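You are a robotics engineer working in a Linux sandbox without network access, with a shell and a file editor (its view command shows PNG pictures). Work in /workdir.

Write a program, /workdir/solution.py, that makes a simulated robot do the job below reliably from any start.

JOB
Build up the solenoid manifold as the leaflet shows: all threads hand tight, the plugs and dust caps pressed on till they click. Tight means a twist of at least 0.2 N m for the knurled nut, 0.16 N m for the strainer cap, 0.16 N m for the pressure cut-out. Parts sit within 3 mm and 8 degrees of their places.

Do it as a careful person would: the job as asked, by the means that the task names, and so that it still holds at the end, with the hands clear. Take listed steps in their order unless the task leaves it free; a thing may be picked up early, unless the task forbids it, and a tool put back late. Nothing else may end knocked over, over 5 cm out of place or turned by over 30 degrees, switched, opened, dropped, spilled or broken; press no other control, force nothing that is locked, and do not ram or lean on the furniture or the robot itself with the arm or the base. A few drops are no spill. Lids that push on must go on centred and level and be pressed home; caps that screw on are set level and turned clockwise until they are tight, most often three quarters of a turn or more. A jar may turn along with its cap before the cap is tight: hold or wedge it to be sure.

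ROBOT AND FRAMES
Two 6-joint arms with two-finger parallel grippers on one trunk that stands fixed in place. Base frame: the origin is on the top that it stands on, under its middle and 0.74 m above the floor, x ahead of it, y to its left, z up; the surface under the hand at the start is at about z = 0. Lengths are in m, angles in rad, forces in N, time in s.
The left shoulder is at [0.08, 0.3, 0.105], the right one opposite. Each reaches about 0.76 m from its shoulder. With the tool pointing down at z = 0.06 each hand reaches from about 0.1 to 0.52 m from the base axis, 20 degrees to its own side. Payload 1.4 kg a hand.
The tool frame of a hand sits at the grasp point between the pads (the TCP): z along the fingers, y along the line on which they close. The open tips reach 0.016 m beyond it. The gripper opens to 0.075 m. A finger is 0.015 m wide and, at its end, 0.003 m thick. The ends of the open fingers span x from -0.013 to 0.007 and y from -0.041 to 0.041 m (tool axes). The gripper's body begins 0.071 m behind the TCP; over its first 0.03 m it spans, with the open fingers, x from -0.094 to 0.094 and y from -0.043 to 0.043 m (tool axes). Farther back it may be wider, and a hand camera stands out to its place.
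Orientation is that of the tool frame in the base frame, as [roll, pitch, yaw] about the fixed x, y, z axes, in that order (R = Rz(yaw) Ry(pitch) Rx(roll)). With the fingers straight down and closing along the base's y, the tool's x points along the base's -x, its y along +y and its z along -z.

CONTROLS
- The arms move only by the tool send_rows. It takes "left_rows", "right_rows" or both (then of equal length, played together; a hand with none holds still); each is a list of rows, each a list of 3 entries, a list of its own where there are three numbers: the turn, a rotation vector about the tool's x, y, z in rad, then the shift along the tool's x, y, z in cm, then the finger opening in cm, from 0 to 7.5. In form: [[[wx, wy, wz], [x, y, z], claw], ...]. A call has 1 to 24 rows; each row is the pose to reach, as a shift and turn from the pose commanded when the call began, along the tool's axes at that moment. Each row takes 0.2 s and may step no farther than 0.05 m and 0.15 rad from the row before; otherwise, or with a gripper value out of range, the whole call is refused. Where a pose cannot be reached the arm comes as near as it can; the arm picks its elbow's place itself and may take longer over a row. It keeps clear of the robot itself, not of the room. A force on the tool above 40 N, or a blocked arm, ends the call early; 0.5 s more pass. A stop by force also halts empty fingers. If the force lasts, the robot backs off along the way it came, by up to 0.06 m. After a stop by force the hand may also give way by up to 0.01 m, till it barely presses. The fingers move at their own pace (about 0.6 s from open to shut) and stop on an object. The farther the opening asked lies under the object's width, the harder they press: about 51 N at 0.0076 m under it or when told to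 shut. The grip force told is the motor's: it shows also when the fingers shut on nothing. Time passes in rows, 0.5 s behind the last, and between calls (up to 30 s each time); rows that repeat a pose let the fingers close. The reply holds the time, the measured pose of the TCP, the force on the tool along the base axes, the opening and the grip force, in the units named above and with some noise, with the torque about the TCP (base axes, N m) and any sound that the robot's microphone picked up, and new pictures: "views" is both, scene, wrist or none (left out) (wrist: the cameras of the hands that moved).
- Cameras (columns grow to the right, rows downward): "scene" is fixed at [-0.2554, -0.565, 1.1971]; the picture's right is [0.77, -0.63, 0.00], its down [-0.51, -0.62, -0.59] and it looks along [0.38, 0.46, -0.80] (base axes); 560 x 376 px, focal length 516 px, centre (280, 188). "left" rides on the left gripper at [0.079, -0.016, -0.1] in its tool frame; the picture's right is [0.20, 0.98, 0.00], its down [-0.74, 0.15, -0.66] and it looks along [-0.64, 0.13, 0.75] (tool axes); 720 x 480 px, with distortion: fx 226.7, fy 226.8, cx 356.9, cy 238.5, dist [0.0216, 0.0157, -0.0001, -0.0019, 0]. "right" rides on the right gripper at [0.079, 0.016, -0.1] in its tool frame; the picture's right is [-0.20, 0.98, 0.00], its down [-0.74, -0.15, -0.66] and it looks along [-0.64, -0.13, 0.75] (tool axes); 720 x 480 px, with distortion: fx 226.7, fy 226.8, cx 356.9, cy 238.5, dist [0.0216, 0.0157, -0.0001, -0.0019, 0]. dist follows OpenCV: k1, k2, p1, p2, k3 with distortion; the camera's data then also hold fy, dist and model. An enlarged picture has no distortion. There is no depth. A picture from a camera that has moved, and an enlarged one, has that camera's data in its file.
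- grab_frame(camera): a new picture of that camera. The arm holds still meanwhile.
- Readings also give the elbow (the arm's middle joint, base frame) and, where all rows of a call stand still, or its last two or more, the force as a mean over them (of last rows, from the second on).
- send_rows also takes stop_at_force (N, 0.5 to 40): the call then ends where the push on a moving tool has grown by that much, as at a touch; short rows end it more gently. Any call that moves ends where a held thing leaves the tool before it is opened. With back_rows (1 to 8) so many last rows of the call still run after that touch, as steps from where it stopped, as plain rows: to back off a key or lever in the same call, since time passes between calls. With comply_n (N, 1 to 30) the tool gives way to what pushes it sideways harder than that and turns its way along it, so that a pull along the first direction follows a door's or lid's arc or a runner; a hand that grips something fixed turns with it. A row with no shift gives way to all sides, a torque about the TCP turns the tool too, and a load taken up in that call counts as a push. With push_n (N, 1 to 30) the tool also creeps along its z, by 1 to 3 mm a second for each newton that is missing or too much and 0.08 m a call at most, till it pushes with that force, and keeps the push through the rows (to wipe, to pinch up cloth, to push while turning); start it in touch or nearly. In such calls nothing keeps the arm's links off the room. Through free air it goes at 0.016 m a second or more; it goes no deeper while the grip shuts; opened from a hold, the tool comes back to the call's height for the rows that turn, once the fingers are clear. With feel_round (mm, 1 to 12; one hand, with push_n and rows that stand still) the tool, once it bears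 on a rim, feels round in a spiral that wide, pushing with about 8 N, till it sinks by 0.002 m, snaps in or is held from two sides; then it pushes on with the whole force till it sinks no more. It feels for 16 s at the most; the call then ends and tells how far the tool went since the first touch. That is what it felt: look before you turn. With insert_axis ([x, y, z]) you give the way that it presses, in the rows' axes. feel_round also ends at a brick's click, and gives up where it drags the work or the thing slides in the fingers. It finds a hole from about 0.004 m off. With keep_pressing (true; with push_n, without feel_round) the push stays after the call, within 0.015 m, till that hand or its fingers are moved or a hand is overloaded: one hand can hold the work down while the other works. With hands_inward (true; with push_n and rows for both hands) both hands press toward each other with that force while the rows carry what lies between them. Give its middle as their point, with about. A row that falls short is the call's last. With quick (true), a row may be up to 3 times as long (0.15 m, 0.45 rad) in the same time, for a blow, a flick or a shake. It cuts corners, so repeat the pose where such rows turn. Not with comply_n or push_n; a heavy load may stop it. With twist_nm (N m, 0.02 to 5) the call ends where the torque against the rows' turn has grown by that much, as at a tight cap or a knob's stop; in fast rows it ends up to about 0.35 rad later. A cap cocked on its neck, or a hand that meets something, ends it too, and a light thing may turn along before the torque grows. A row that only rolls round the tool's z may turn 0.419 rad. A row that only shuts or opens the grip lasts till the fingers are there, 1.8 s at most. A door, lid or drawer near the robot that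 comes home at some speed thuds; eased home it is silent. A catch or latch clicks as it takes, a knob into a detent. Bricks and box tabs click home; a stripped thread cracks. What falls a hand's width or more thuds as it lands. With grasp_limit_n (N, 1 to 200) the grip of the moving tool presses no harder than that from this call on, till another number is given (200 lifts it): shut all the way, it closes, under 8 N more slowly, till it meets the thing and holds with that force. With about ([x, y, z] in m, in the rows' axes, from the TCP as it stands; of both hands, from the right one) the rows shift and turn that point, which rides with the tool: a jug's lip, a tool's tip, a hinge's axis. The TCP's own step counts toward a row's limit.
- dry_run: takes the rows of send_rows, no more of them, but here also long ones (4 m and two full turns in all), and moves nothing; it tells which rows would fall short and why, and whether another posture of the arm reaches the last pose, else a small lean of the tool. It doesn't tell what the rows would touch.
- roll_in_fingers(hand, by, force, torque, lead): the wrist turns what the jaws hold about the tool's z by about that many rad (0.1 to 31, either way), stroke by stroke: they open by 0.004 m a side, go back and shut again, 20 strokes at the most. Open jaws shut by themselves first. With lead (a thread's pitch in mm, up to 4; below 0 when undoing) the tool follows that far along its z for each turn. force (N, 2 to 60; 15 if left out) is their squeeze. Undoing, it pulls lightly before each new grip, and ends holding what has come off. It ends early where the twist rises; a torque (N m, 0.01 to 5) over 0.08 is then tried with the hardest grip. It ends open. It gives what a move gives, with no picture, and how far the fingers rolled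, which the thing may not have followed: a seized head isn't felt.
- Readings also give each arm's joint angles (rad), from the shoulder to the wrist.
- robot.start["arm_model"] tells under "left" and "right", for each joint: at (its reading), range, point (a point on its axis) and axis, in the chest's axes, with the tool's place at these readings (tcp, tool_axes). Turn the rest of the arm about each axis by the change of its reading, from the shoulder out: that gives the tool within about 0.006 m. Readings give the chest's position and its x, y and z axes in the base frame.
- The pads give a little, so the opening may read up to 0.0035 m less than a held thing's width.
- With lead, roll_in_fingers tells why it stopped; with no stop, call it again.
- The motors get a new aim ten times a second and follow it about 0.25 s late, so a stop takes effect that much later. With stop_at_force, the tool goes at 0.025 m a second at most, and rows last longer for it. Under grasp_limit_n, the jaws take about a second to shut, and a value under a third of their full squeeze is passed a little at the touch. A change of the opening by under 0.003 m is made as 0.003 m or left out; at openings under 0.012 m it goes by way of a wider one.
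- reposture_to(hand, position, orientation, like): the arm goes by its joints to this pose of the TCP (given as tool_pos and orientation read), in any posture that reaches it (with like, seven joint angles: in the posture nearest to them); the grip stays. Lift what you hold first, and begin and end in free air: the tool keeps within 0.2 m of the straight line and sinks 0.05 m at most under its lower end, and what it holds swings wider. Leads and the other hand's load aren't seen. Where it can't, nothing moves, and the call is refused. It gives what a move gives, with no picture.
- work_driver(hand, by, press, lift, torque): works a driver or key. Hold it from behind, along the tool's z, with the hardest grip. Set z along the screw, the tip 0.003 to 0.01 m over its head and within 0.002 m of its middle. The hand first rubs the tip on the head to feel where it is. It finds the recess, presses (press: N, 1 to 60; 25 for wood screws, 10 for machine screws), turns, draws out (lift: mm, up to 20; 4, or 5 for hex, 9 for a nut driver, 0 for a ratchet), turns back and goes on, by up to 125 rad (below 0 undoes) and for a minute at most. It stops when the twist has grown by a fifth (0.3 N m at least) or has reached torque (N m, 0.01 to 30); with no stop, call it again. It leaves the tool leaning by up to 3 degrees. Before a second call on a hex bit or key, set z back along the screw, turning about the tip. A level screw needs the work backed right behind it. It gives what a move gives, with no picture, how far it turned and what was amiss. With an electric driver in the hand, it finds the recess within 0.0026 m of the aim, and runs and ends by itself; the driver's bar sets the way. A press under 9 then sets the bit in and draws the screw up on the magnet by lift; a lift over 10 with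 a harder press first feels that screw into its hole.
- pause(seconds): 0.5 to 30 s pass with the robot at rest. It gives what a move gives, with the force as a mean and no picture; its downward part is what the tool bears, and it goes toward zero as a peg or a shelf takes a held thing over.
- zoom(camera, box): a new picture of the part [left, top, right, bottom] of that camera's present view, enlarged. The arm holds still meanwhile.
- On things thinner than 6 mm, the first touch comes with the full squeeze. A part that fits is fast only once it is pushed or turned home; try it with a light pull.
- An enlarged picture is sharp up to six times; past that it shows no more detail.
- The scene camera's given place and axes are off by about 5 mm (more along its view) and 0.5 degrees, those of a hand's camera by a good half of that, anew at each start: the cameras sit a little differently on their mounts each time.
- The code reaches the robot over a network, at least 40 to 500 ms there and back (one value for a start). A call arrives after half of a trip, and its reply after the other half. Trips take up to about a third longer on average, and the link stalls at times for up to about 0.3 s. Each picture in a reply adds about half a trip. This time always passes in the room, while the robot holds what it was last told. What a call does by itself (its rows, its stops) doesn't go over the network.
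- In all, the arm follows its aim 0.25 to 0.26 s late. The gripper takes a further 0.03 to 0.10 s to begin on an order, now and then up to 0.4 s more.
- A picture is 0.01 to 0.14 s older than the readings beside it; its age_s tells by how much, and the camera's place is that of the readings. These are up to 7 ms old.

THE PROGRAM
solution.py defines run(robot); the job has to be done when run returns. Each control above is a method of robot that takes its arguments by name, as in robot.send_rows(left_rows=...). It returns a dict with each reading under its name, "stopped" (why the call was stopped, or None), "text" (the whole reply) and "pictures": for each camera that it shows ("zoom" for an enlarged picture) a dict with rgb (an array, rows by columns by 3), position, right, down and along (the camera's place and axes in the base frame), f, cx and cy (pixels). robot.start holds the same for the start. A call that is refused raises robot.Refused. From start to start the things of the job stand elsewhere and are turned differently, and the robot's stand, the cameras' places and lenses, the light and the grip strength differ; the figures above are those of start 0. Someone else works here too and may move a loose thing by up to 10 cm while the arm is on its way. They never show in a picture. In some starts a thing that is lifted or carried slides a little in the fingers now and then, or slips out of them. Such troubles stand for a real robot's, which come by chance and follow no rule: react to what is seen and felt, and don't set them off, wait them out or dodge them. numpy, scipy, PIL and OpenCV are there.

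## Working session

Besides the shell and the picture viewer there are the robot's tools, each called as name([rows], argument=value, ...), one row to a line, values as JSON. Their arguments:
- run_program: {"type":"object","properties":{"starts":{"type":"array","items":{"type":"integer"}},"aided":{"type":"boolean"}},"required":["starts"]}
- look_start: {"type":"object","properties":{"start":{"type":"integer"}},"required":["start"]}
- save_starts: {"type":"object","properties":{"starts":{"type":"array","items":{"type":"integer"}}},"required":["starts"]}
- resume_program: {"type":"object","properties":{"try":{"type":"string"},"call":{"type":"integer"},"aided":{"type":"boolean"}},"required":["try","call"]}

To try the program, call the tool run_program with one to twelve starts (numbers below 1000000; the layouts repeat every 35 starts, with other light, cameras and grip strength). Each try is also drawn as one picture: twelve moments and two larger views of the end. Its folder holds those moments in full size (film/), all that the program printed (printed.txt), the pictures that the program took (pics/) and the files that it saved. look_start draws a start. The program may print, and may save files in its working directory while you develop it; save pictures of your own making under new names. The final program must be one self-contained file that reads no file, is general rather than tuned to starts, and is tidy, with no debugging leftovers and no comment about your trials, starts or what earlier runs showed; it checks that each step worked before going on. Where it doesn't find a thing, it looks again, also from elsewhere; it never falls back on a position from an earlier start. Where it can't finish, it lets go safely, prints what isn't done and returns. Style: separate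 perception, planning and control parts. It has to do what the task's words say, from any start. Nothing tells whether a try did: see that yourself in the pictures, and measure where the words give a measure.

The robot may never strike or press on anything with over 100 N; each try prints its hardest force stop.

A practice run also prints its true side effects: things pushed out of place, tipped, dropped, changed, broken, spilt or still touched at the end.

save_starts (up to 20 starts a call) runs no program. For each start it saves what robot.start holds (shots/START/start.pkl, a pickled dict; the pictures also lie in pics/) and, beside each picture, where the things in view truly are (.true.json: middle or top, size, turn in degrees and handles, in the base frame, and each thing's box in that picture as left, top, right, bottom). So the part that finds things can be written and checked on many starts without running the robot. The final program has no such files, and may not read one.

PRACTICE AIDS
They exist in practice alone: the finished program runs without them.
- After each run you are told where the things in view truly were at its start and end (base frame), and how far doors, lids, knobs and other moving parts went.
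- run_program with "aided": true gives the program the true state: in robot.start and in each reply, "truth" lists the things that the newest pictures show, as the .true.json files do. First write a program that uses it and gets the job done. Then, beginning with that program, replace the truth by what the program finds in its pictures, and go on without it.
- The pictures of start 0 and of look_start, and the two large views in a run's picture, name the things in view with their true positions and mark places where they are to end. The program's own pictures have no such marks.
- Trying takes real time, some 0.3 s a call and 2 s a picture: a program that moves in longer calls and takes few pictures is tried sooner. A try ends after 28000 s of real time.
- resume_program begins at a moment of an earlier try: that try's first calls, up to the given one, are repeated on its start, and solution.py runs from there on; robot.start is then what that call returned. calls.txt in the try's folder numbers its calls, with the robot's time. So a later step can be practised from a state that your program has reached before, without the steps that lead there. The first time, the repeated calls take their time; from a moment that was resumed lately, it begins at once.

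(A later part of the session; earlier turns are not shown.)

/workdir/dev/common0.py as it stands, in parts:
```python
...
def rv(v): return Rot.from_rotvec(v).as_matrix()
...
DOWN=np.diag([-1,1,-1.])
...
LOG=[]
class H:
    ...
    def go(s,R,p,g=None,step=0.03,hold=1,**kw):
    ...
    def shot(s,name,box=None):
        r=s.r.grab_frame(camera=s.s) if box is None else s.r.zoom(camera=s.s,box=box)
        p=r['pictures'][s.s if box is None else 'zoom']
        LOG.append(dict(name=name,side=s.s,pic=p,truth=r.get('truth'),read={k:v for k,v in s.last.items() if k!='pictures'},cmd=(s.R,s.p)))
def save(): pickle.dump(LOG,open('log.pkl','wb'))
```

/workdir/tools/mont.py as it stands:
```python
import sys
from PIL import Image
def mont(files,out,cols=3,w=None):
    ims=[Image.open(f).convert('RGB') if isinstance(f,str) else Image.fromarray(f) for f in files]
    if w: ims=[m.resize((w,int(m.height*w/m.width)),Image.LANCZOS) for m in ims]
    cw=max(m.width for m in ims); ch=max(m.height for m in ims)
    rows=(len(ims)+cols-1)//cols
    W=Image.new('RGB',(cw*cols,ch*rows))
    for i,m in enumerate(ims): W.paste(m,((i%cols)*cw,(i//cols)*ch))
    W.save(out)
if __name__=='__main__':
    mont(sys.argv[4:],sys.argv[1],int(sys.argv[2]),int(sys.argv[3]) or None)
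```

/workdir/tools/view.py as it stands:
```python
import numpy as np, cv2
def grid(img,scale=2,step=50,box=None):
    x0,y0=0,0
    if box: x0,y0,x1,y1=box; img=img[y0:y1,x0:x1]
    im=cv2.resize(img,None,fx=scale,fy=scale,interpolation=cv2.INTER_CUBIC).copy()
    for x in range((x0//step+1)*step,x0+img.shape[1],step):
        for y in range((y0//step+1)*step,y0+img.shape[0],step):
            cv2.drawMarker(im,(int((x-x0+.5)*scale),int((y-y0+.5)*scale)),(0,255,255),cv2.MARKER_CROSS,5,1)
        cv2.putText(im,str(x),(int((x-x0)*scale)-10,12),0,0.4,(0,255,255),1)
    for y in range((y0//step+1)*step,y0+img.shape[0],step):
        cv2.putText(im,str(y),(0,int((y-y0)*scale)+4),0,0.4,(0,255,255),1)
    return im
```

```bash
mkdir -p /workdir/src; cd /workdir; cat > src/a_geometry.py <<'EOF'
# =====================================================================================================================
# Geometry: poses are 4 x 4 matrices, lengths are in metres unless a name or a docstring says otherwise
# =====================================================================================================================

MM = 1e-3
DEG = np.pi / 180
X, Y, Z = np.eye(3)


def rot(vector):
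    return cv2.Rodrigues(np.asarray(vector, float))[0]


def rotvec(matrix):
    return Rotation.from_matrix(matrix[:3, :3]).as_rotvec()


def pose(position=(0, 0, 0), turn=(0, 0, 0)):
    """A pose from a position and a rotation, which is a vector or a matrix."""
    result = np.eye(4)
    result[:3, :3] = turn if np.ndim(turn) == 2 else rot(turn)
    result[:3, 3] = position
    return result


def inv(frame):
    return pose(-frame[:3, :3].T @ frame[:3, 3], frame[:3, :3].T)


def apply(frame, points):
    return np.asarray(points, float) @ frame[:3, :3].T + frame[:3, 3]


def nudged(frame, step):
    """The frame shifted by step[:3] and turned about its own origin by step[3:], both in the outer axes."""
    return pose(frame[:3, 3] + step[:3], rot(step[3:]) @ frame[:3, :3])


def shifted(frame, shift):
    return pose(frame[:3, 3] + shift, frame[:3, :3])


def difference(to, start):
    """The step with which nudged() takes one frame to the other."""
    return np.r_[to[:3, 3] - start[:3, 3], rotvec(to[:3, :3] @ start[:3, :3].T)]


def unit(vectors):
    return vectors / (np.linalg.norm(vectors, axis=-1, keepdims=True) + 1e-12)


def wrap(angle):
    return (angle + np.pi) % (2 * np.pi) - np.pi


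def heading(vector):
    return np.arctan2(vector[1], vector[0])


def turn_between(a, b):
    """The shortest rotation vector that takes direction a to direction b."""
    axis = np.cross(a, b)
    return unit(axis) * np.arctan2(np.linalg.norm(axis), np.dot(a, b))


class Solid:
    """A convex body lofted through rings of corners, with one colour class."""

    def __init__(self, rings, colour, sharp=True):
        rings = np.asarray(rings, float)
        count, sides = rings.shape[:2]
        self.colour, self.sharp, self.rings = colour, sharp, rings
        self.corners = rings.reshape(-1, 3)
        self.middle = (self.corners.min(0) + self.corners.max(0)) / 2
        self.radius = np.linalg.norm(self.corners - self.middle, axis=1).max()
        ahead = np.roll(rings, -1, axis=1)
        walls = np.cross(ahead[1:] - rings[:-1], rings[1:] - ahead[:-1]).reshape(-1, 3)
        caps = [np.cross(ring, np.roll(ring, -1, axis=0)).sum(0) for ring in (rings[0], rings[-1])]
        spots = np.r_[(rings[:-1] + rings[1:] + ahead[:-1] + ahead[1:]).reshape(-1, 3) / 4, rings[[0, -1]].mean(1)]
        normals = unit(np.r_[walls, caps])
        self.normals = normals * np.sign(((spots - self.corners.mean(0)) * normals).sum(1))[:, None]
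        self.offsets = (self.normals * spots).sum(1)
        index = np.arange(count * sides).reshape(count, sides)
        foot, top = np.full((1, sides), len(walls)), np.full((1, sides), len(walls) + 1)
        self.edges = np.r_[np.c_[index.ravel(), np.roll(index, -1, 1).ravel()],
                           np.c_[index[:-1].ravel(), index[1:].ravel()]]
        self.faces = np.r_[np.c_[np.r_[foot, index[:-1]].ravel(), np.r_[index[:-1], top].ravel()],
                           np.c_[index[:-1].ravel(), np.roll(index[:-1], 1, 1).ravel()]]
        self.creases = (self.normals[self.faces[:, 0]] * self.normals[self.faces[:, 1]]).sum(1) < np.cos(28 * DEG)

    def moved(self, frame):
        return Solid(apply(frame, self.rings), self.colour, self.sharp)

    def outline(self, eye):
        """The edges that can show from a viewpoint: creases with a face toward it, and the silhouette."""
        facing = (self.normals @ eye > self.offsets)[self.faces]
        return np.flatnonzero((facing[:, 0] != facing[:, 1]) | (self.creases & facing.any(1)))

    def hit(self, eye, rays):
        """Which unit rays from the eye meet the body, how far off, and on which face."""
        toward = self.middle - eye
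        along = rays @ toward
        near = np.flatnonzero((along > 0) & (toward @ toward - along ** 2 < self.radius ** 2))
        rate = rays[near] @ self.normals.T
        reach = (self.offsets - 1e-5 - self.normals @ eye) / np.where(np.abs(rate) < 1e-9, 1e-9, rate)
        entries = np.where(rate < 0, reach, -np.inf)
        entry = entries.max(1, initial=-np.inf)
        met = (entry > 0) & (entry < np.where(rate > 0, reach, np.inf).min(1, initial=np.inf))
        return near[met], entry[met], entries[met].argmax(1)

    def distance(self, points):
        """A close lower bound of the points' distance from the body; below zero inside it."""
        return (points @ self.normals.T - self.offsets).max(1)


def placed(rings, at, axis):
    """Rings given in millimetres about the z axis, turned onto another axis and put at a place."""
    return (np.asarray(rings, float) @ rot(turn_between(Z, axis)).T + at) * MM


def lathe(profile, colour, at=(0, 0, 0), axis=Z, sides=32, phase=0.0, sharp=True):
    """A turned or, with few sides, a faceted body from (radius, height) pairs in millimetres."""
    angles = phase + 2 * np.pi * np.arange(sides) / sides
    grow = 1 / np.cos(np.pi / sides) if sides <= 8 else 2 / (1 + np.cos(np.pi / sides))
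    return Solid(placed([np.c_[r * grow * np.cos(angles), r * grow * np.sin(angles), np.full(sides, z)]
                         for r, z in profile], at, axis), colour, sharp)


def rod(radius, low, high, colour, **place):
    return lathe([(radius, low), (radius, high)], colour, **place)


def block(xs, ys, zs, colour, bevel=0.0, at=(0, 0, 0), sharp=True):
    """A box between limits in millimetres, with its edges bevelled if asked."""
    def ring(z, inset, cut):
        (x0, x1), (y0, y1) = (xs[0] + inset, xs[1] - inset), (ys[0] + inset, ys[1] - inset)
        if not bevel:
            return [(x0, y0, z), (x1, y0, z), (x1, y1, z), (x0, y1, z)]
        return [(x0 + cut, y0, z), (x1 - cut, y0, z), (x1, y0 + cut, z), (x1, y1 - cut, z),
                (x1 - cut, y1, z), (x0 + cut, y1, z), (x0, y1 - cut, z), (x0, y0 + cut, z)]

    levels = [(zs[0], 0, 0), (zs[1], 0, 0)]
    if bevel:
        levels = [(zs[0], bevel, 0.01), (zs[0] + bevel, 0, bevel), (zs[1] - bevel, 0, bevel), (zs[1], bevel, 0.01)]
    return Solid(placed([ring(*level) for level in levels], at, Z), colour, sharp)


def tube(inner, outer, low, high, colour, sides=20):
    """A hollow cylinder as a list of convex staves."""
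    staves = []
    for k in range(sides):
        a, b = (np.array([np.cos(t), np.sin(t)]) * 2 / (1 + np.cos(np.pi / sides))
                for t in 2 * np.pi * np.array([k - 0.01, k + 1.01]) / sides)
        staves.append(Solid(np.array([[(*p, z) for p in (inner * a, outer * a, outer * b, inner * b)]
                                      for z in (low, high)]) * MM, colour))
    return staves
EOF
cat > src/head.py <<'EOF'
import cv2
import numpy as np
from scipy.spatial.transform import Rotation
EOF
cat > dev/vis0.py <<'EOF'
WOOD, DARK, LIGHT, BRASS, COPPER, RED, GREEN, BLUE, ANY = range(9)

class View:
    def __init__(self, picture):
        self.rgb = picture['rgb']
        self.f, self.centre = picture['f'], np.array([picture['cx'], picture['cy']]) - 0.5
        if 'dist' in picture and picture['dist'] is not None:
            self.centre = self.centre + 0.5
            K = np.array([[self.f, 0, self.centre[0]], [0, picture['fy'], self.centre[1]], [0, 0, 1]])
            K2 = K.copy(); K2[1, 1] = self.f
            self.rgb = cv2.undistort(self.rgb, K, np.asarray(picture['dist'], float), None, K2)
        axes = np.array([picture['right'], picture['down'], picture['along']]).T
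        self.camera = pose(picture['position'], Rotation.from_matrix(axes).as_matrix())
        self.size = np.array(self.rgb.shape[1::-1])
        self.tone = np.log(cv2.GaussianBlur(self.rgb.astype(np.float32), (0, 0), 0.7) + 25)
    def project(self, points):
        local = apply(inv(self.camera), points)
        return self.f * local[..., :2] / np.maximum(local[..., 2:], 1e-3) + self.centre
    def rays(self, pixels):
        flat = (np.asarray(pixels, float) - self.centre) / self.f
        return unit(np.c_[flat, np.ones(len(flat))]) @ self.camera[:3, :3].T
    def on_plane(self, pixels, height):
        rays, eye = self.rays(pixels), self.camera[:3, 3]
        return eye + rays * ((height - eye[2]) / rays[:, 2:])
    def inside(self, pixels, margin=0):
        return ((pixels >= margin) & (pixels < self.size - 1 - margin)).all(-1)

def cast(bodies, eye, rays):
    depth = np.full(len(rays), np.inf); colour = np.full(len(rays), ANY); normal = np.zeros((len(rays), 3)); owner=np.full(len(rays),-1)
    for k,(solids, frame) in enumerate(bodies):
        local_eye, local_rays = apply(inv(frame), eye), rays @ frame[:3, :3]
        for solid in solids:
            which, far, face = solid.hit(local_eye, local_rays)
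            nearer = far < depth[which]
            which = which[nearer]
            depth[which], colour[which], owner[which] = far[nearer], solid.colour, k
            normal[which] = solid.normals[face[nearer]] @ frame[:3, :3].T
    return depth, colour, normal, owner

def edge_samples(view, solids, frame, others=(), spacing=4.0):
    eye = view.camera[:3, 3]
    local_eye = apply(inv(frame), eye)
    ids=[];ends=[]
    for k,s in enumerate(solids):
        if not s.sharp: continue
        e=s.edges[s.outline(local_eye)]; ids.append(np.c_[np.full(len(e),k),e]); ends.append(s.corners[e])
    ids=np.concatenate(ids);ends=np.concatenate(ends)
    world=apply(frame,ends)
    ok=(apply(inv(view.camera),world)[...,2]>0.02).all(1)
    ids,ends,world=ids[ok],ends[ok],world[ok]
    px=view.project(world); ln=np.linalg.norm(px[:,1]-px[:,0],axis=1); cum=np.cumsum(ln)
    at=np.arange(spacing/2,cum[-1],spacing); e=np.searchsorted(cum,at); lam=1-(cum[e]-at)/ln[e]
    pts=ends[e,0]+lam[:,None]*(ends[e,1]-ends[e,0]); w=apply(frame,pts); uv=view.project(w)
    tan=unit(px[e,1]-px[e,0]); nor=np.c_[-tan[:,1],tan[:,0]]
    ok=view.inside(uv,4); e,lam,pts,w,uv,nor=e[ok],lam[ok],pts[ok],w[ok],uv[ok],nor[ok]
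    n=len(e)
    depth,col,nrm,own=cast([(solids,frame),*others],eye,view.rays(np.r_[uv,uv-1.5*nor,uv+1.5*nor]))
    far=np.linalg.norm(w-eye,axis=1)
    depth=np.minimum(depth,9)
    ok=(depth[:n]>far-0.0006)&((col[n:2*n]!=col[2*n:])|((nrm[n:2*n]*nrm[2*n:]).sum(1)<0.85))
    return dict(pts=pts[ok],nor=nor[ok],uv=uv[ok],ca=col[n:2*n][ok],cb=col[2*n:][ok],ids=ids[e[ok]],lam=lam[ok])

def strips(image, uv, nor, reach):
    steps=np.arange(-reach,reach+1); tan=np.c_[nor[:,1],-nor[:,0]]
    out=0
    for side in (-1.3,0,1.3):
        g=(uv[:,None]+side*tan[:,None]+steps[:,None]*nor[:,None]).astype(np.float32)
        out=out+cv2.remap(image,g[...,0],g[...,1],cv2.INTER_LINEAR,borderMode=cv2.BORDER_REPLICATE)
    return out/3

def find_edges(view,S,reach,sigma):
    p=strips(view.tone,S['uv'],S['nor'],reach+2)
    d=p[:,2:]-p[:,:-2]; m=d.mean(2,keepdims=True)
    g=np.sqrt(m[...,0]**2+3*((d-m)**2).sum(2))
    peak=(g[:,1:-1]>=g[:,:-2])&(g[:,1:-1]>g[:,2:])
    off=np.arange(-reach,reach+1)+np.clip(0.5*(g[:,2:]-g[:,:-2])/(2*g[:,1:-1]-g[:,2:]-g[:,:-2]+1e-9),-.5,.5)
    sc=peak*np.minimum(g[:,1:-1],0.4)**0.7*np.exp(-0.5*(off/sigma)**2)
    k=sc.argmax(1); i=np.arange(len(k))
    return off[i,k],np.minimum(1,g[:,1:-1][i,k]/0.15)*(sc[i,k]>0)

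def overlay(view,bodies,scale=1.5,others=(),box=None):
    im=cv2.resize(view.rgb,None,fx=scale,fy=scale,interpolation=cv2.INTER_CUBIC)
    for k,(s,T) in enumerate(bodies):
        try: S=edge_samples(view,s,T,[b for j,b in enumerate(bodies) if j!=k]+list(others),3/scale*1.5)
        except Exception: continue
        for u in S['uv']:
            x,y=np.round((u+.5)*scale-.5).astype(int); im[y,x]=(0,255,255) if k%2==0 else (255,0,255)
    if box: im=im[int(box[1]*scale):int(box[3]*scale),int(box[0]*scale):int(box[2]*scale)]
    return im
EOF
cat > dev/lib0.py <<'EOF'
import sys,pickle
sys.path.insert(0,'/workdir/tools')
from mont import mont
from view import grid
for f in ('src/head.py','src/a_geometry.py','dev/vis0.py'): exec(open('/workdir/'+f).read())
np.set_printoptions(precision=4,suppress=True,linewidth=170)
EOF
cat > dev/man0.py <<'EOF'
MP=dict(pitch=72,xe=183,yf=-30,yb=84,zpl=8,zpipe=31,rpipe=8,bx=16,by=14,bz0=14,bz1=45,bev=2,hexr=12.5,hz1=53,rp=6.5,zsh=97,rt=6,ztc=106,rtop=4.8,zp=107.5,
 tx=17,ty0=20,ty1=22,tz0=40,tz1=85,rb=6,ry=7,yy0=66,yy1=78,xh=148,rh=14,zhs=77,rht=13,zhc=87.5,rhtop=12,zh=89,rhi=10.5,ys=62,rs=7.2,rsi=6.4,zs=68,
 nr=11,nz0=16,nz1=46,n2r=6.5,n2z0=58,n2z1=64,n3r=5.5,n3z=73,n3top=3.6,zn=76.4,xb=110,yb1=-19,yb2=69,rbolt=4.5,zb=13,lx=40,ly0=-28,ly1=-16,px=16,py0=49,py1=78,cx=6,cy=13,cz=31)
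def manifold(p):
    class P: pass
    P.__dict__
    g=type('g',(),p)
    s=[block((-g.xe,g.xe),(g.yf,g.yb),(0,g.zpl),DARK),rod(g.rpipe,-g.xh,g.xh,COPPER,at=(0,0,g.zpipe),axis=X),
       block((-g.lx,g.lx),(g.ly0,g.ly1),(g.zpl,g.zpl+.1),LIGHT)]
    for x in (-g.pitch,0,g.pitch):
        s+=[block((-g.bx,g.bx),(-g.by,g.by),(g.bz0,g.bz1),BRASS,g.bev,at=(x,0,0)),
            rod(g.hexr,g.bz1,g.hz1,BRASS,at=(x,0,0),sides=6,phase=np.pi/6),
            rod(g.rp,g.hz1,g.zsh,LIGHT,at=(x,0,0)),lathe([(g.rt,g.zsh),(g.rt,g.ztc),(g.rtop,g.zp)],LIGHT,at=(x,0,0)),
            block((-g.tx,g.tx),(g.ty0,g.ty1),(g.tz0,g.tz1),LIGHT,at=(x,0,0)),
            rod(g.rb,0,g.yy0,COPPER,at=(x,0,g.zpipe),axis=Y),rod(g.ry,g.yy0,g.yy1,BRASS,at=(x,0,g.zpipe),axis=Y)]
    h=(-g.xh,0,0);n=(g.xh,0,0)
    s+=[rod(g.rh,g.zpl,g.zhs,BRASS,at=h),lathe([(g.rht,g.zhs),(g.rht,g.zhc),(g.rhtop,g.zh)],BRASS,at=h),rod(g.rhi,g.zh-1,g.zh+.05,ANY,at=h),
        rod(g.nr,g.nz0,g.nz1,BRASS,at=n,sides=6,phase=0),rod(4,g.nz1,g.n2z0,COPPER,at=n),rod(g.n2r,g.n2z0,g.n2z1,BRASS,at=n,sides=6,phase=0),
        lathe([(g.n3r,g.n2z1),(g.n3r,g.n3z),(g.n3top,g.zn)],BRASS,at=n)]
    for k,c in ((-1,RED),(1,BLUE)):
        x=k*g.xh
        s+=[rod(g.rs,0,g.ys-8,COPPER,at=(x,0,g.zpipe),axis=Y),rod(g.rs,g.zpipe+8,g.zs,COPPER,at=(x,g.ys,0)),rod(g.rsi,g.zs-1,g.zs+.05,ANY,at=(x,g.ys,0)),
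            rod(g.rs,-8,8,COPPER,at=(x,g.ys-5,g.zpipe+5),axis=unit(Y+Z),sharp=False),
            block((x-g.px,x+g.px),(g.py0,g.py1),(g.zpl,g.zpl+.1),c),
            block((-g.cx,g.cx),(-g.cy,g.cy),(g.zpl,g.cz),COPPER,at=(k*g.xb,0,0))]
        s+=[rod(g.rbolt,g.zpl,g.zb,LIGHT,at=(k*g.xb,y,0),sides=6) for y in (g.yb1,g.yb2)]
    return s
EOF
cat > /tmp/t.py <<'EOF'
exec(open('/workdir/dev/lib0.py').read());exec(open('/workdir/dev/man0.py').read())
L=pickle.load(open('/workdir/runs/006_start0/log.pkl','rb'))
d={l['name']:l['pic'] for l in L}
M=pose([.3292,.166,0],[0,0,-1.6793]);S=manifold(MP)
ims=[]
import time
for k in ('s0','s1','s2','z3'):
    v=View(d[k]); e=np.array([0.0035,0.0004,-0.006,0.0022,0.0029,0.0093] if k[0]=='s' else [0.0031,-0.0054,-0.0018,0.0211,-0.0034,0.0665])
    v.camera=nudged(v.camera,e); t=time.time()
    ims.append(overlay(v,[(S,M)],1.7 if k[0]=='s' else 1.32)); print(time.time()-t)
mont(ims,'/tmp/a.png',2)
EOF
python3 /tmp/t.py
```

```text
0.03994584083557129
0.038610219955444336
0.028317928314208984
0.030966758728027344
```

View /tmp/a.png

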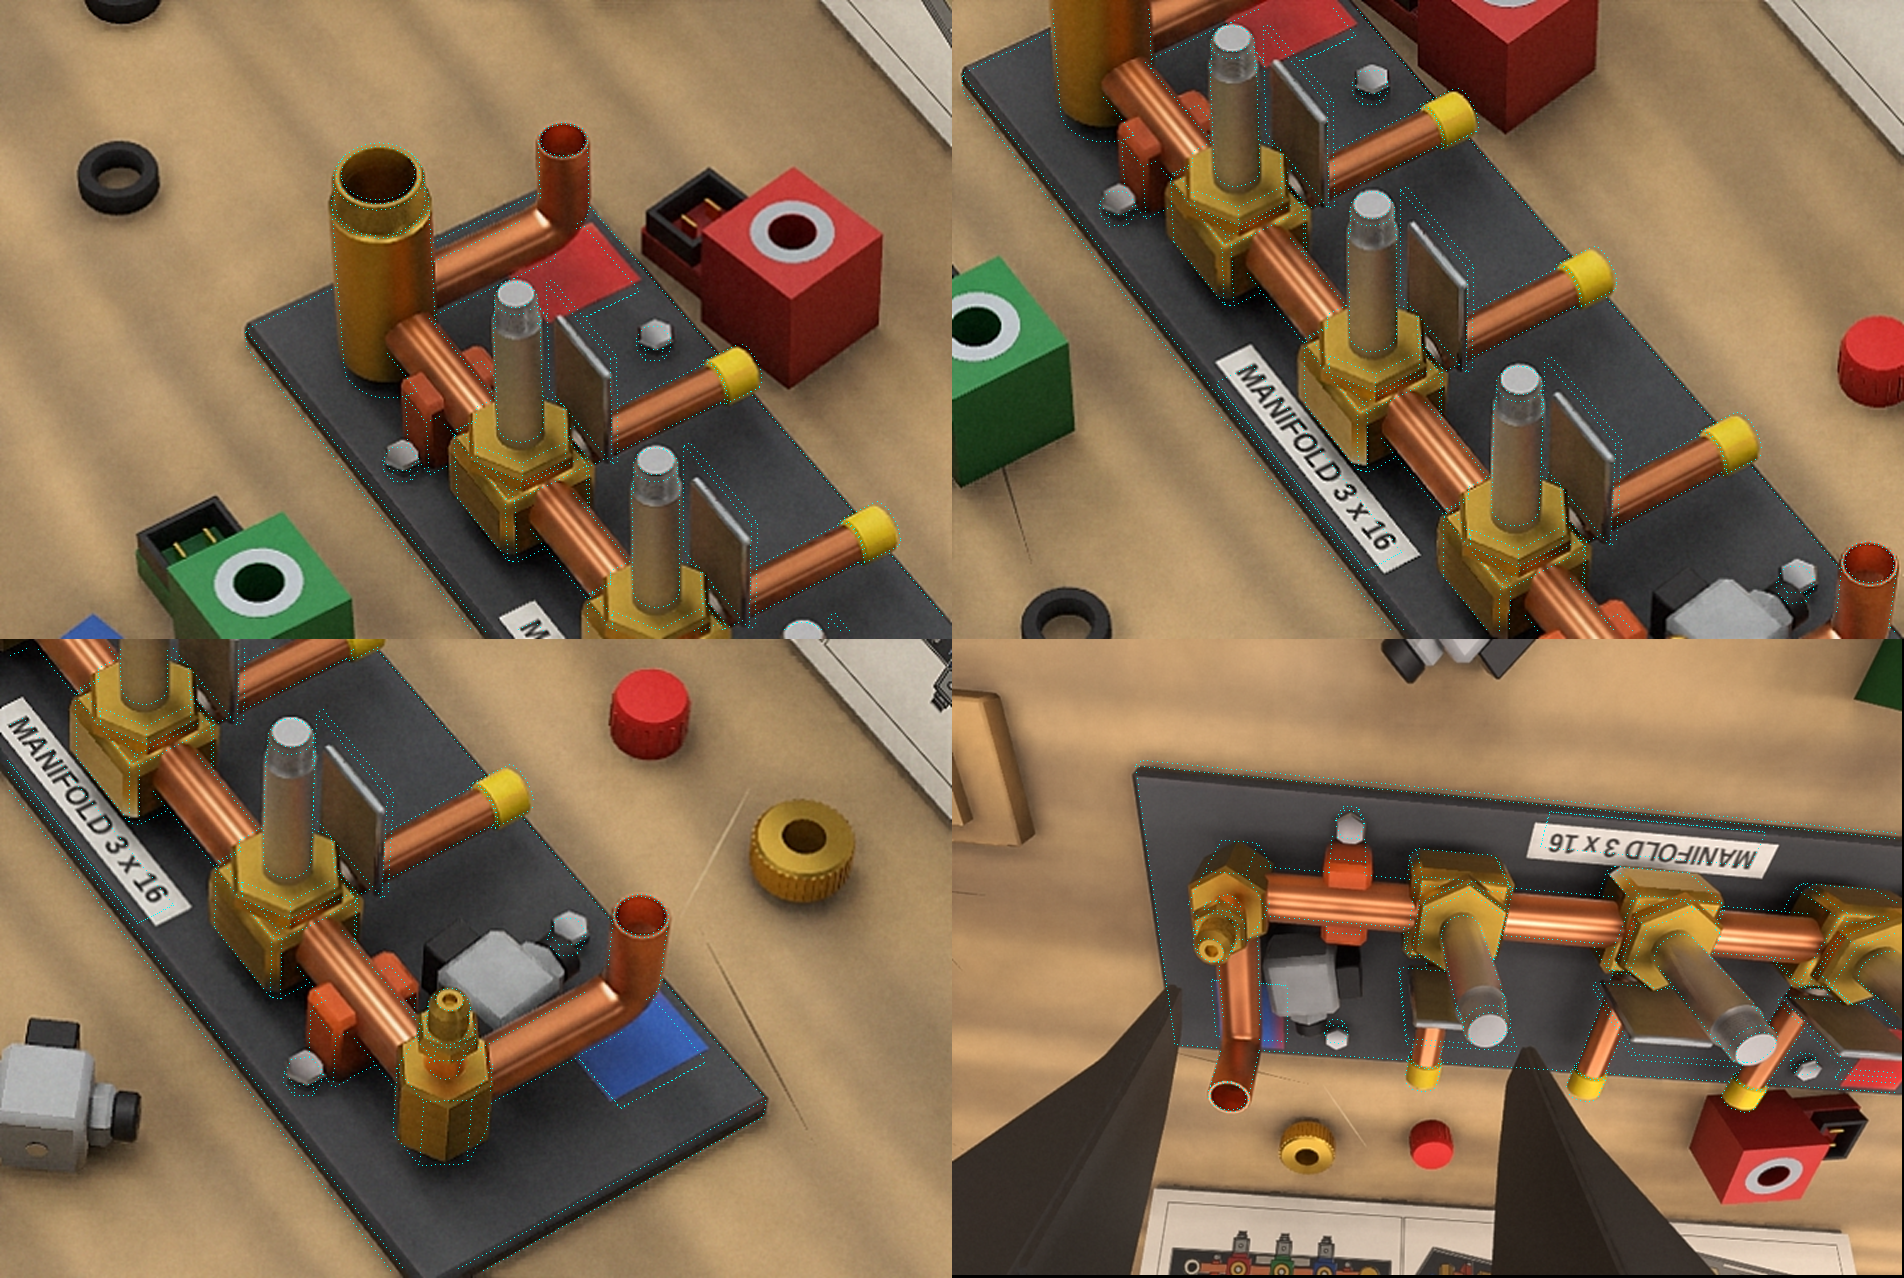

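```bash
cd /workdir; cat > dev/ba.py <<'EOF'
def jac_pose(view,w,nor,origin):
    """d(pixel.n)/d(step) for a body step about origin"""
    R=view.camera[:3,:3]; l=apply(inv(view.camera),w)
    g=(np.c_[nor,-(nor*l[:,:2]).sum(1)/l[:,2]]*(view.f/l[:,2:]))@R.T
    return np.c_[g,np.cross(w-origin,g)],g
def fit_cam(view,bodies,sig=(0.006,0.05),sched=(30,20,12,8,5,3,3),others=()):
    C0=view.camera.copy(); P=np.diag(np.repeat(np.array(sig)**-2.,3))
    for reach in sched:
        A=[];
        for k,(s,T) in enumerate(bodies):
            S=edge_samples(view,s,T,[b for j,b in enumerate(bodies) if j!=k]+list(others),5)
            if len(S['uv'])==0: continue
            off,w=find_edges(view,S,reach,reach*0.6)
            J,_=jac_pose(view,apply(T,S['pts']),S['nor'],view.camera[:3,3]); A.append((-J,off,w))
        J,off,w=[np.concatenate(a) for a in zip(*A)]
        x=np.zeros(6);e=difference(view.camera,C0)
        for it in range(6):
            r=off-J@x; W=w/(1+(r/max(0.8,reach/4))**2)**2/max(1,reach/2)**2
            x=np.linalg.solve(J.T@(J*W[:,None])+P,J.T@(W*off)-P@e)
        view.camera=nudged(view.camera,x)
    r=off-J@x
    return (w*(np.abs(r)<1.2)).mean()
def search_cam(view,bodies,n=25,sig=(0.003,0.025),others=()):
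    C0=view.camera.copy();best=(-1,C0);rng=np.random.default_rng(0)
    for k in range(n):
        view.camera=nudged(C0,rng.normal(size=6)*np.repeat(sig,3)*(k>0))
        q=fit_cam(view,bodies,others=others)
        if q>best[0]: best=(q,view.camera.copy())
        if q>0.5: break
    view.camera=best[1]; return best[0]
def bundle(groups,build,params,free,poses,pose_sig,sched=(6,4,3,3,3),cam_sig=(0.01,0.05),others=lambda v:(),psig=3.0,verbose=True):
    """groups: list of lists of views sharing one camera; build(params)-> list of solids lists; poses: list of frames"""
    nb=len(poses);npar=len(free);N=npar+6*nb+6*len(groups)
    for reach in sched:
        B=build(params); D=[]
        for k in free:
            q=dict(params);q[k]+=0.05;D.append(build(q))
        H=np.zeros((N,N));b=np.zeros(N);Js=[];offs=[];ws=[]
        for gi,g in enumerate(groups):
            for v in g:
                for bi in getattr(v,'only',range(nb)):
                    T=poses[bi]
                    try: S=edge_samples(v,B[bi],T,[(B[j],poses[j]) for j in getattr(v,'only',range(nb)) if j!=bi]+list(others(v)),4)
                    except (ValueError,IndexError): continue
                    if len(S['uv'])<3: continue
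                    off,w=find_edges(v,S,reach,reach*0.7); W=apply(T,S['pts'])
                    J=np.zeros((len(off),N),np.float32)
                    Jb,gr=jac_pose(v,W,S['nor'],T[:3,3]); J[:,npar+6*bi:npar+6*bi+6]=Jb
                    J[:,npar+6*nb+6*gi:npar+6*nb+6*gi+6]=-jac_pose(v,W,S['nor'],v.camera[:3,3])[0]
                    st=np.r_[0,np.cumsum([len(s.corners) for s in B[bi]])]; i0=st[S['ids'][:,0]]+S['ids'][:,1]; i1=st[S['ids'][:,0]]+S['ids'][:,2]
                    c0=np.concatenate([s.corners for s in B[bi]]); gl=gr@T[:3,:3]
                    for pi,Dk in enumerate(D):
                        dc=(np.concatenate([s.corners for s in Dk[bi]])-c0)/0.05
                        J[:,pi]=((dc[i0]*(1-S['lam'][:,None])+dc[i1]*S['lam'][:,None])*gl).sum(1)
                    Js.append(J);offs.append(off);ws.append(w)
        J=np.concatenate(Js).astype(float);off=np.concatenate(offs);w=np.concatenate(ws)
        P=np.r_[np.full(npar,psig),np.concatenate(pose_sig),np.tile(np.repeat(cam_sig,3),len(groups))]**-2.
        x=np.zeros(N)
        for it in range(5):
            r=off-J@x;W=w/(1+(r/max(0.8,reach/3))**2)**2
            H=J.T@(J*W[:,None])+np.diag(P); x=np.linalg.solve(H,J.T@(W*off))
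        for i,k in enumerate(free): params[k]+=x[i]
        for i in range(nb): poses[i]=nudged(poses[i],x[npar+6*i:npar+6*i+6])
        for i,g in enumerate(groups):
            C=nudged(g[0].camera,x[npar+6*nb+6*i:npar+6*nb+6*i+6])
            for v in g: v.camera=C
        if verbose: print('reach',reach,'n',len(off),'inl',(w*(np.abs(r)<1)).mean().round(3),'med',np.median(np.abs(r)).round(2))
    return np.sqrt(np.diag(np.linalg.inv(H)))[:npar]
def tool_pose(r,s): return pose(r[s+'_tool_pos'],Rotation.from_euler('xyz',r[s+'_orientation']).as_matrix())
def show(p): return 'dict('+', '.join('%s=%.2f'%kv for kv in p.items())+')'
EOF
cat > /tmp/t.py <<'EOF'
exec(open('/workdir/dev/lib0.py').read());exec(open('/workdir/dev/man0.py').read());exec(open('/workdir/dev/ba.py').read())
L=pickle.load(open('/workdir/runs/006_start0/log.pkl','rb'))
d={l['name']:l for l in L}
MP.update(tx=15,tz1=79,lx=44,ly0=-24,ly1=-12,py0=46,py1=74,zpl=9,px=15)
M=pose([.3292,.166,0],[0,0,-1.6793]);S=manifold(MP)
sc=[View(d[k]['pic']) for k in ('s0','s1','s2')]
for v in sc: v.camera=nudged(v.camera,np.array([0.0035,0.0004,-0.006,0.0022,0.0029,0.0093]))
groups=[sc];reads=[]
v=View(d['z3']['pic']); E=inv(v.camera)@nudged(v.camera,np.array([0.0031,-0.0054,-0.0018,0.0211,-0.0034,0.0665]))
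for k in list(range(11))+[14,15]:
    v=View(d['z%d'%k]['pic']); C=v.camera.copy(); v.camera=C@E
    q=search_cam(v,[(S,M)]); print(k,round(q,2),difference(v.camera,C)*np.repeat([1000,57.3],3))
    w=View(d['v%d'%k]['pic']); w.camera=v.camera
    groups.append([v]);reads.append((k,C))
free=[k for k in MP if k not in('pitch',)]
poses=[M]
sg=bundle(groups,lambda p:[manifold(p)],MP,free,poses,[np.full(6,1e-6)],sched=(8,6,4,3,3,2))
print(show(MP));print(sg.round(2))
for (k,C),g in zip(reads,groups[1:]):
    Tr=tool_pose(d['z%d'%k]['read'],'left'); Tt=g[0].camera@inv(C)@Tr
    e=difference(Tt,Tr); print(k,np.array(d['z%d'%k]['read']['left_joint angles']),(e*np.repeat([1000,57.3],3)).round(1),(np.r_[Tr[:3,:3].T@e[:3]*1000,Tr[:3,:3].T@e[3:]*57.3]).round(1))
S=manifold(MP)
mont([overlay(groups[i][0],[(S,M)],1.3) for i in (2,5,7,13)],'/tmp/a.png',2)
pickle.dump((MP,[(k,g[0].camera) for (k,C),g in zip(reads,groups[1:])],sc[0].camera),open('/workdir/dev/ba006.pkl','wb'))
EOF
time python3 /tmp/t.py
```

```text
0 0.55 [ 8.22   -1.9992  2.7875  0.1166  1.3657  3.4546]
1 0.5 [ 8.9392 -2.6133  3.145   0.4634  1.434   3.4887]
2 0.48 [ 3.8787 -2.9663 -1.296   0.719   0.0126  3.543 ]
3 0.49 [ 8.8366 -5.5229  2.3413  1.3117  1.2874  3.6684]
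4 0.48 [ 4.0556 -1.4961 -2.4876  1.0311  0.0037  3.2852]
5 0.59 [ 6.3519  0.6156 -0.7889  0.723   0.7415  3.2702]
6 0.59 [ 3.7438  3.3822 -1.0976  0.2406  0.4769  3.3419]
7 0.67 [ 4.867   4.1255  0.3658 -0.1462  0.7733  3.3457]
8 0.55 [-2.4343 -3.7061  3.1798  0.6533  0.5132  3.6484]
9 0.56 [-5.5247 -2.4835  0.144   0.3795 -0.5268  3.5959]
10 0.57 [-4.7844 -1.5118  0.492   0.7196 -0.2578  3.5695]
14 0.47 [ 2.2461 -3.7188 -3.2019  0.6343 -0.4228  3.2155]
15 0.4 [-2.3469 -3.7637 -6.1013  1.0288 -1.6088  3.7658]
reach 8 n 32059 inl 0.5 med 0.97
reach 6 n 31365 inl 0.6 med 0.68
reach 4 n 30980 inl 0.644 med 0.55
reach 3 n 31165 inl 0.651 med 0.48
reach 3 n 31134 inl 0.654 med 0.45
reach 2 n 31103 inl 0.655 med 0.44
dict(pitch=72.00, xe=184.86, yf=-30.05, yb=84.54, zpl=3.48, zpipe=25.68, rpipe=6.81, bx=15.50, by=14.20, bz0=10.18, bz1=39.10, bev=0.78, hexr=13.58, hz1=45.67, rp=6.96, zsh=89.69, rt=7.03, ztc=92.78, rtop=5.11, zp=103.57, tx=13.29, ty0=19.71, ty1=22.46, tz0=32.21, tz1=69.19, rb=5.76, ry=6.74, yy0=65.72, yy1=77.00, xh=148.01, rh=14.70, zhs=70.85, rht=12.64, zhc=83.57, rhtop=11.69, zh=83.52, rhi=10.86, ys=61.94, rs=7.66, rsi=6.51, zs=63.37, nr=11.23, nz0=11.84, nz1=41.43, n2r=7.00, n2z0=54.49, n2z1=60.60, n3r=5.43, n3z=69.28, n3top=3.51, zn=71.57, xb=110.07, yb1=-17.43, yb2=70.08, rbolt=4.58, zb=10.16, lx=44.66, ly0=-24.59, ly1=-12.14, px=13.98, py0=47.70, py1=73.06, cx=6.20, cy=14.18, cz=31.83)
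[0.05 0.02 0.05 0.07 0.08 0.02 0.03 0.03 0.13 0.09 0.03 0.01 0.08 0.01 0.38 0.03 0.35 0.02 0.1  0.03 0.03 0.03 0.14 0.1  0.01 0.03 0.04 0.07 0.03 0.03 0.11 0.03 0.11
 3.   0.1  0.03 0.05 0.02 0.04 0.1  0.05 0.28 0.17 0.07 0.26 0.16 0.04 0.15 0.06 0.2  0.04 0.08 0.07 0.03 0.12 0.06 0.03 0.04 0.05 0.08 0.2  0.05 0.04 0.13]
0 [0.094 0.175 0.    1.538 1.428 1.567 0.091] [ 1.2  2.4 -4.4  0.5  0.1  3.6] [-1.2  2.4  4.4 -0.5  0.1 -3.6]
1 [0.307 0.218 0.    1.482 1.438 1.564 0.304] [ 1.6  2.5 -4.7  0.6  0.   3.6] [-1.5  2.5  4.7 -0.6  0.  -3.6]
2 [0.494 0.335 0.    1.328 1.475 1.562 0.492] [ 2.2  2.8 -4.9  0.8 -0.   3.6] [-2.2  2.9  4.9 -0.8 -0.  -3.6]
3 [0.705 0.452 0.    1.204 1.482 1.559 0.415] [ 3.2  2.2 -5.9  1.  -0.1  3.6] [-2.4  3.1  5.8 -1.   0.1 -3.6]
4 [0.646 0.346 0.    1.367 1.438 1.569 1.234] [ 0.8  3.3 -6.2  1.   0.1  3.3] [-2.5  2.3  6.2 -0.9 -0.5 -3.3]
5 [0.428 0.201 0.    1.501 1.442 1.573 1.421] [-0.4  3.1 -5.   0.6  0.3  3.3] [-2.4  2.   5.1 -0.6 -0.4 -3.3]
6 [0.208 0.045 0.    1.679 1.415 1.576 1.6  ] [-1.9  2.9 -4.9  0.4  0.4  3.3] [-2.5  2.4  4.9 -0.5 -0.3 -3.3]
7 [-0.047  0.026  0.     1.698  1.417  1.58   1.351] [-2.   2.5 -4.3  0.3  0.4  3.3] [-2.1  2.4  4.3 -0.5 -0.2 -3.3]
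8 [ 0.264  0.056  0.     1.669  1.421  1.571 -1.225] [-0.2 -0.3 -4.4  0.4 -0.3  3.6] [-0.2 -0.2  4.4 -0.3  0.4 -3.6]
9 [ 0.487  0.131  0.     1.588  1.424  1.567 -1.009] [ 0.7 -0.  -4.2  0.6 -0.4  3.6] [-0.1  0.7  4.2 -0.4  0.6 -3.6]
10 [ 0.686  0.227  0.     1.473  1.438  1.569 -1.203] [ 0.1 -0.1 -5.   0.6 -0.5  3.6] [-0.   0.1  5.  -0.3  0.7 -3.6]
14 [ 0.408 -0.072  0.     1.782  1.426  1.574  0.405] [ 1.4  1.7 -5.   0.8 -0.1  3.3] [-1.4  1.6  5.  -0.8 -0.1 -3.3]
15 [0.665 0.099 0.    1.892 1.148 1.571 0.661] [  2.6   4.2 -10.3   1.5  -1.4   3.4] [-2.6  4.2 10.3 -1.5 -1.4 -3.4]
real	0m24.920s
user	0m44.247s
sys	0m0.304s
```

View /tmp/a.png

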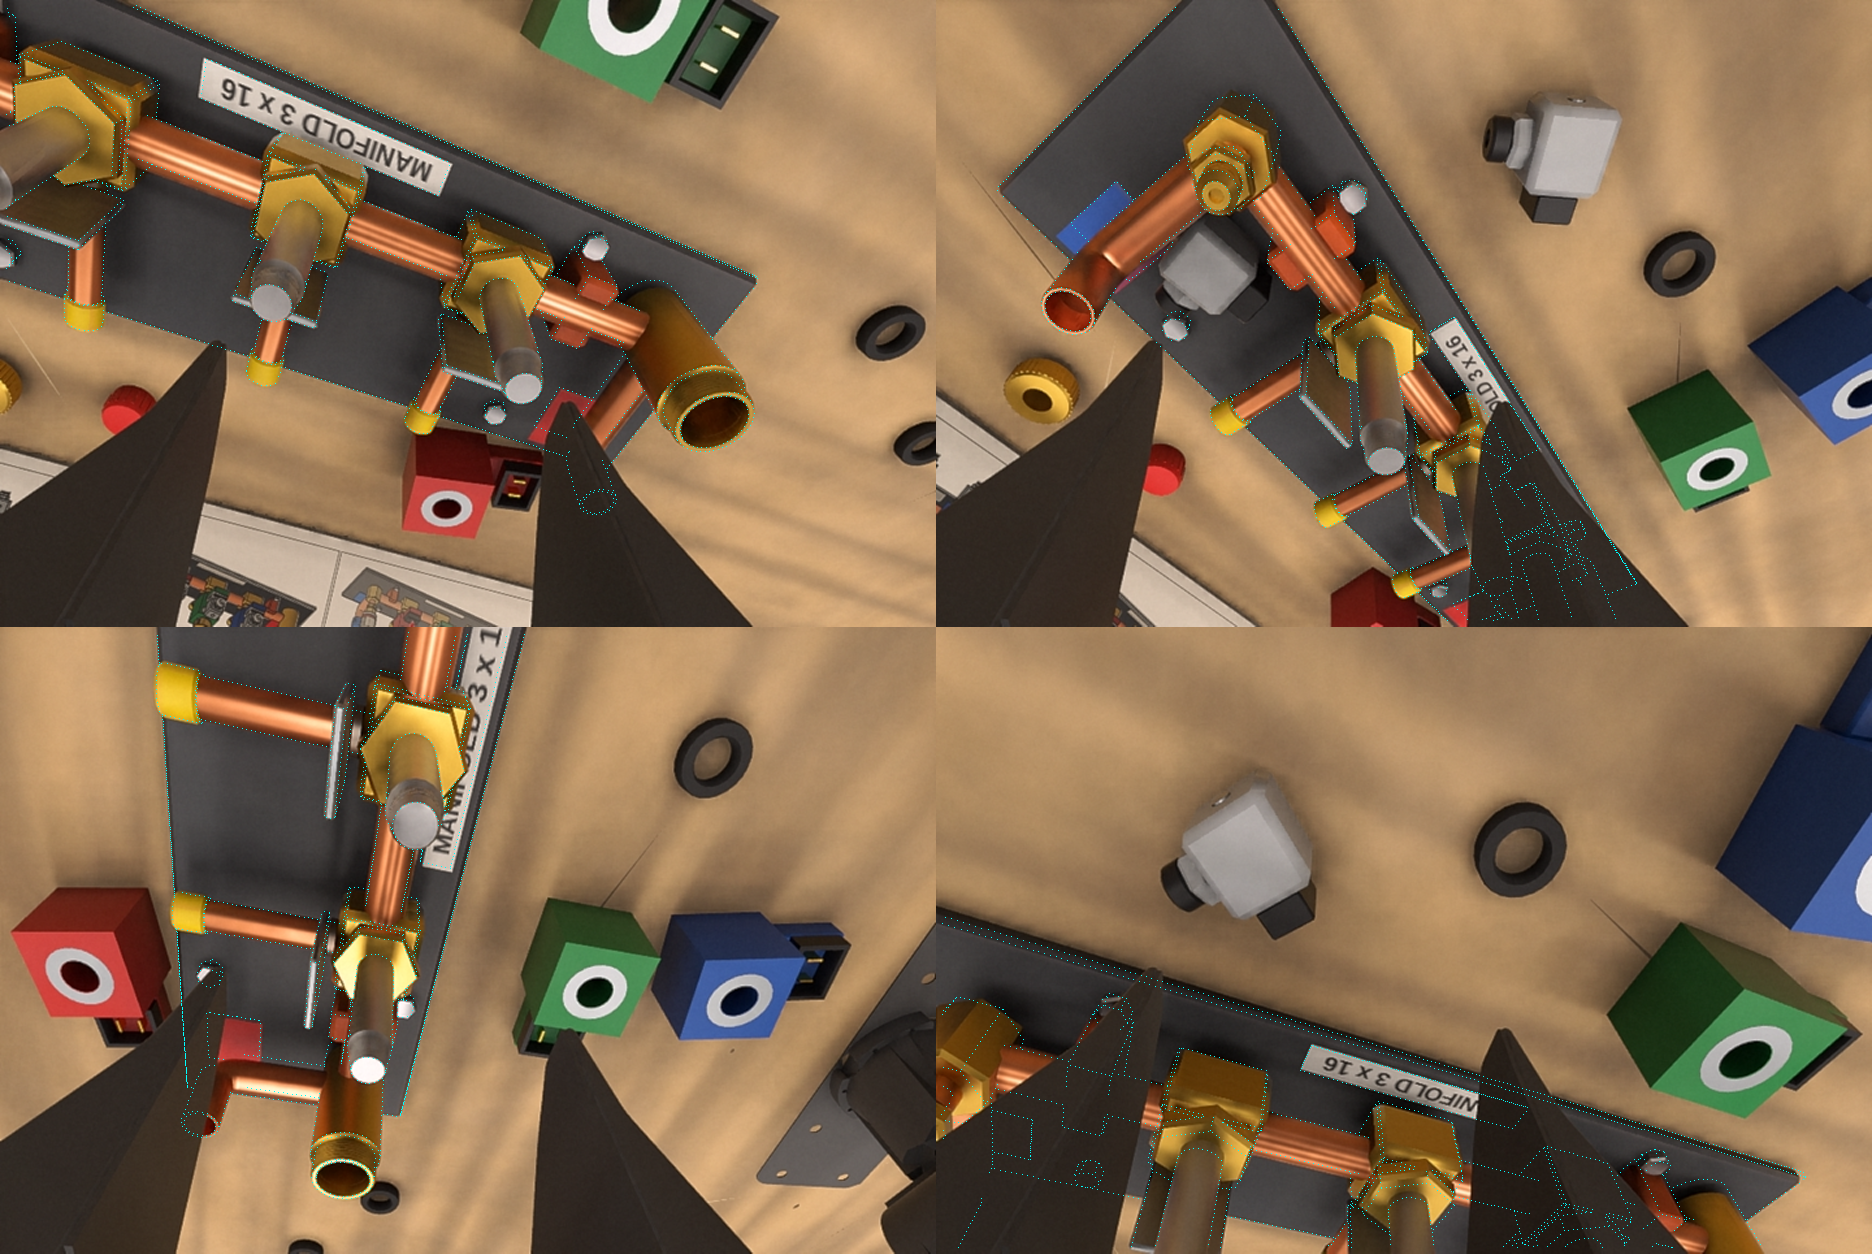

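```bash
cd /workdir; cat >> dev/common0.py <<'EOF'
def proj(p,P):
    d=np.array(P)-p['position']; z=d@p['along']
    return np.array([p['cx']+p['f']*(d@p['right'])/z,p['cy']+p['f']*(d@p['down'])/z])
def scene_zoom(robot,name,P,w=93,**kw):
    c=proj(robot.start['pictures']['scene'],P);h=w*376/560
    c=np.clip(c,[w/2,h/2],[560-w/2,376-h/2])
    r=robot.zoom(camera='scene',box=[c[0]-w/2,c[1]-h/2,c[0]+w/2,c[1]+h/2]); LOG.append(dict(name=name,pic=r['pictures']['zoom'],truth=r.get('truth'),**kw))
def wrist_zoom(h,name,P,w=180):
    p0=h.r.start['pictures'][h.s];R0,t0=pose(h.r.start,h.s);R,t=pose(h.last,h.s)
    c=proj(p0,R0@(R.T@(np.array(P)-t))+t0);hh=w*2/3
    c=np.clip(c,[w/2,hh/2],[720-w/2,480-hh/2])
    h.shot(name,[c[0]-w/2,c[1]-hh/2,c[0]+w/2,c[1]+hh/2])
def down(yaw,tilt=0): return rv([0,0,yaw])@rv([0,-tilt,0])@DOWN
EOF
cat dev/common0.py > solution.py; cat >> solution.py <<'EOF'
def run(robot):
    L=H(robot,'left');R=H(robot,'right')
    def orbit(h,name,P,yaws,z=0.075,w=150,back=0.0):
        P=np.array(P);b=np.arctan2(P[1]-(0.3 if h.s=='left' else -0.3),P[0]-0.06)
        h.go(h.R,np.r_[h.p[:2],0.15])
        for k,y in enumerate(yaws):
            Q=P[:2]-back*np.array([np.cos(b+y),np.sin(b+y)])
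            h.go(down(b+y),np.r_[Q,0.14]); h.go(down(b+y),np.r_[Q,z]); wrist_zoom(h,'%s_%d'%(name,k),P,w); h.go(down(b+y),np.r_[Q,0.14])
    L.go(DOWN,[0.33,0.3,0.15])
    orbit(L,'coil',(0.252,0.263,0.02),(-1.7,-0.6,0.6,1.7),0.085,220)
    orbit(L,'ring',(0.221,0.168,0.004),(-1.5,0,1.5),0.06,130)
    orbit(L,'plug',(0.244,0.093,0.013),(-1.7,-0.6,0.6,1.7),0.07)
    orbit(L,'nut',(0.145,0.039,0.008),(-1.0,0,1.0),0.05,130)
    L.go(DOWN,[0.33,0.3,0.15])
    orbit(L,'scap',(0.275,0.642,0.014),(-1,0,1),0.06,back=0.02)
    orbit(L,'strainer',(0.502,0.408,0.024),(0,1.2),0.08,back=0.04)
    orbit(L,'dcap',(0.458,0.095,0.008),(-1.2,1.2),0.07,130,back=0.01)
    L.go(DOWN,[0.33,0.3,0.15])
    R.go(DOWN,[0.33,-0.3,0.15])
    orbit(R,'cut',(0.227,-0.3,0.013),(-1.7,-0.6,0.6,1.7),0.06)
    orbit(R,'plugb',(0.181,-0.092,0.013),(-1.7,-0.6,0.6,1.7),0.06)
    orbit(R,'holder',(0.28,-0.17,0.01),(-1.5,0,1.5),0.11,400)
    R.go(DOWN,[0.35,-0.35,0.15])
    # the gripper from the side
    k=0
    for yaw,tilt,roll,g in [(-0.7,0,0,7.5),(-2.0,0,0,7.5),(0.3,0,0,7.5),(-0.7,1.0,0,7.5),(-0.7,1.0,1.5,7.5),(-0.7,1.0,-1.5,7.5),(-0.7,1.0,-1.5,0),(-0.7,1.0,0,2)]:
        L.go(down(yaw,tilt)@rv([0,0,roll]),[0.33,0.06,0.16+0.1*tilt],g=g,hold=3)
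        Rm,pm=pose(L.last,'left')
        scene_zoom(robot,'grip_%d'%k,pm+Rm@np.array([-0.01,0,-0.07]),170,read={a:b for a,b in L.last.items() if a!='pictures'});k+=1
    for g in (7.5,5,2.5,1.2,0):
        L.go(L.R,L.p,g=g,hold=4); L.shot('fing%d'%g,[270,150,450,270]); L.shot('fingw%d'%g,[0,0,720,480])
    save()
EOF
```

```text
(no output)
```

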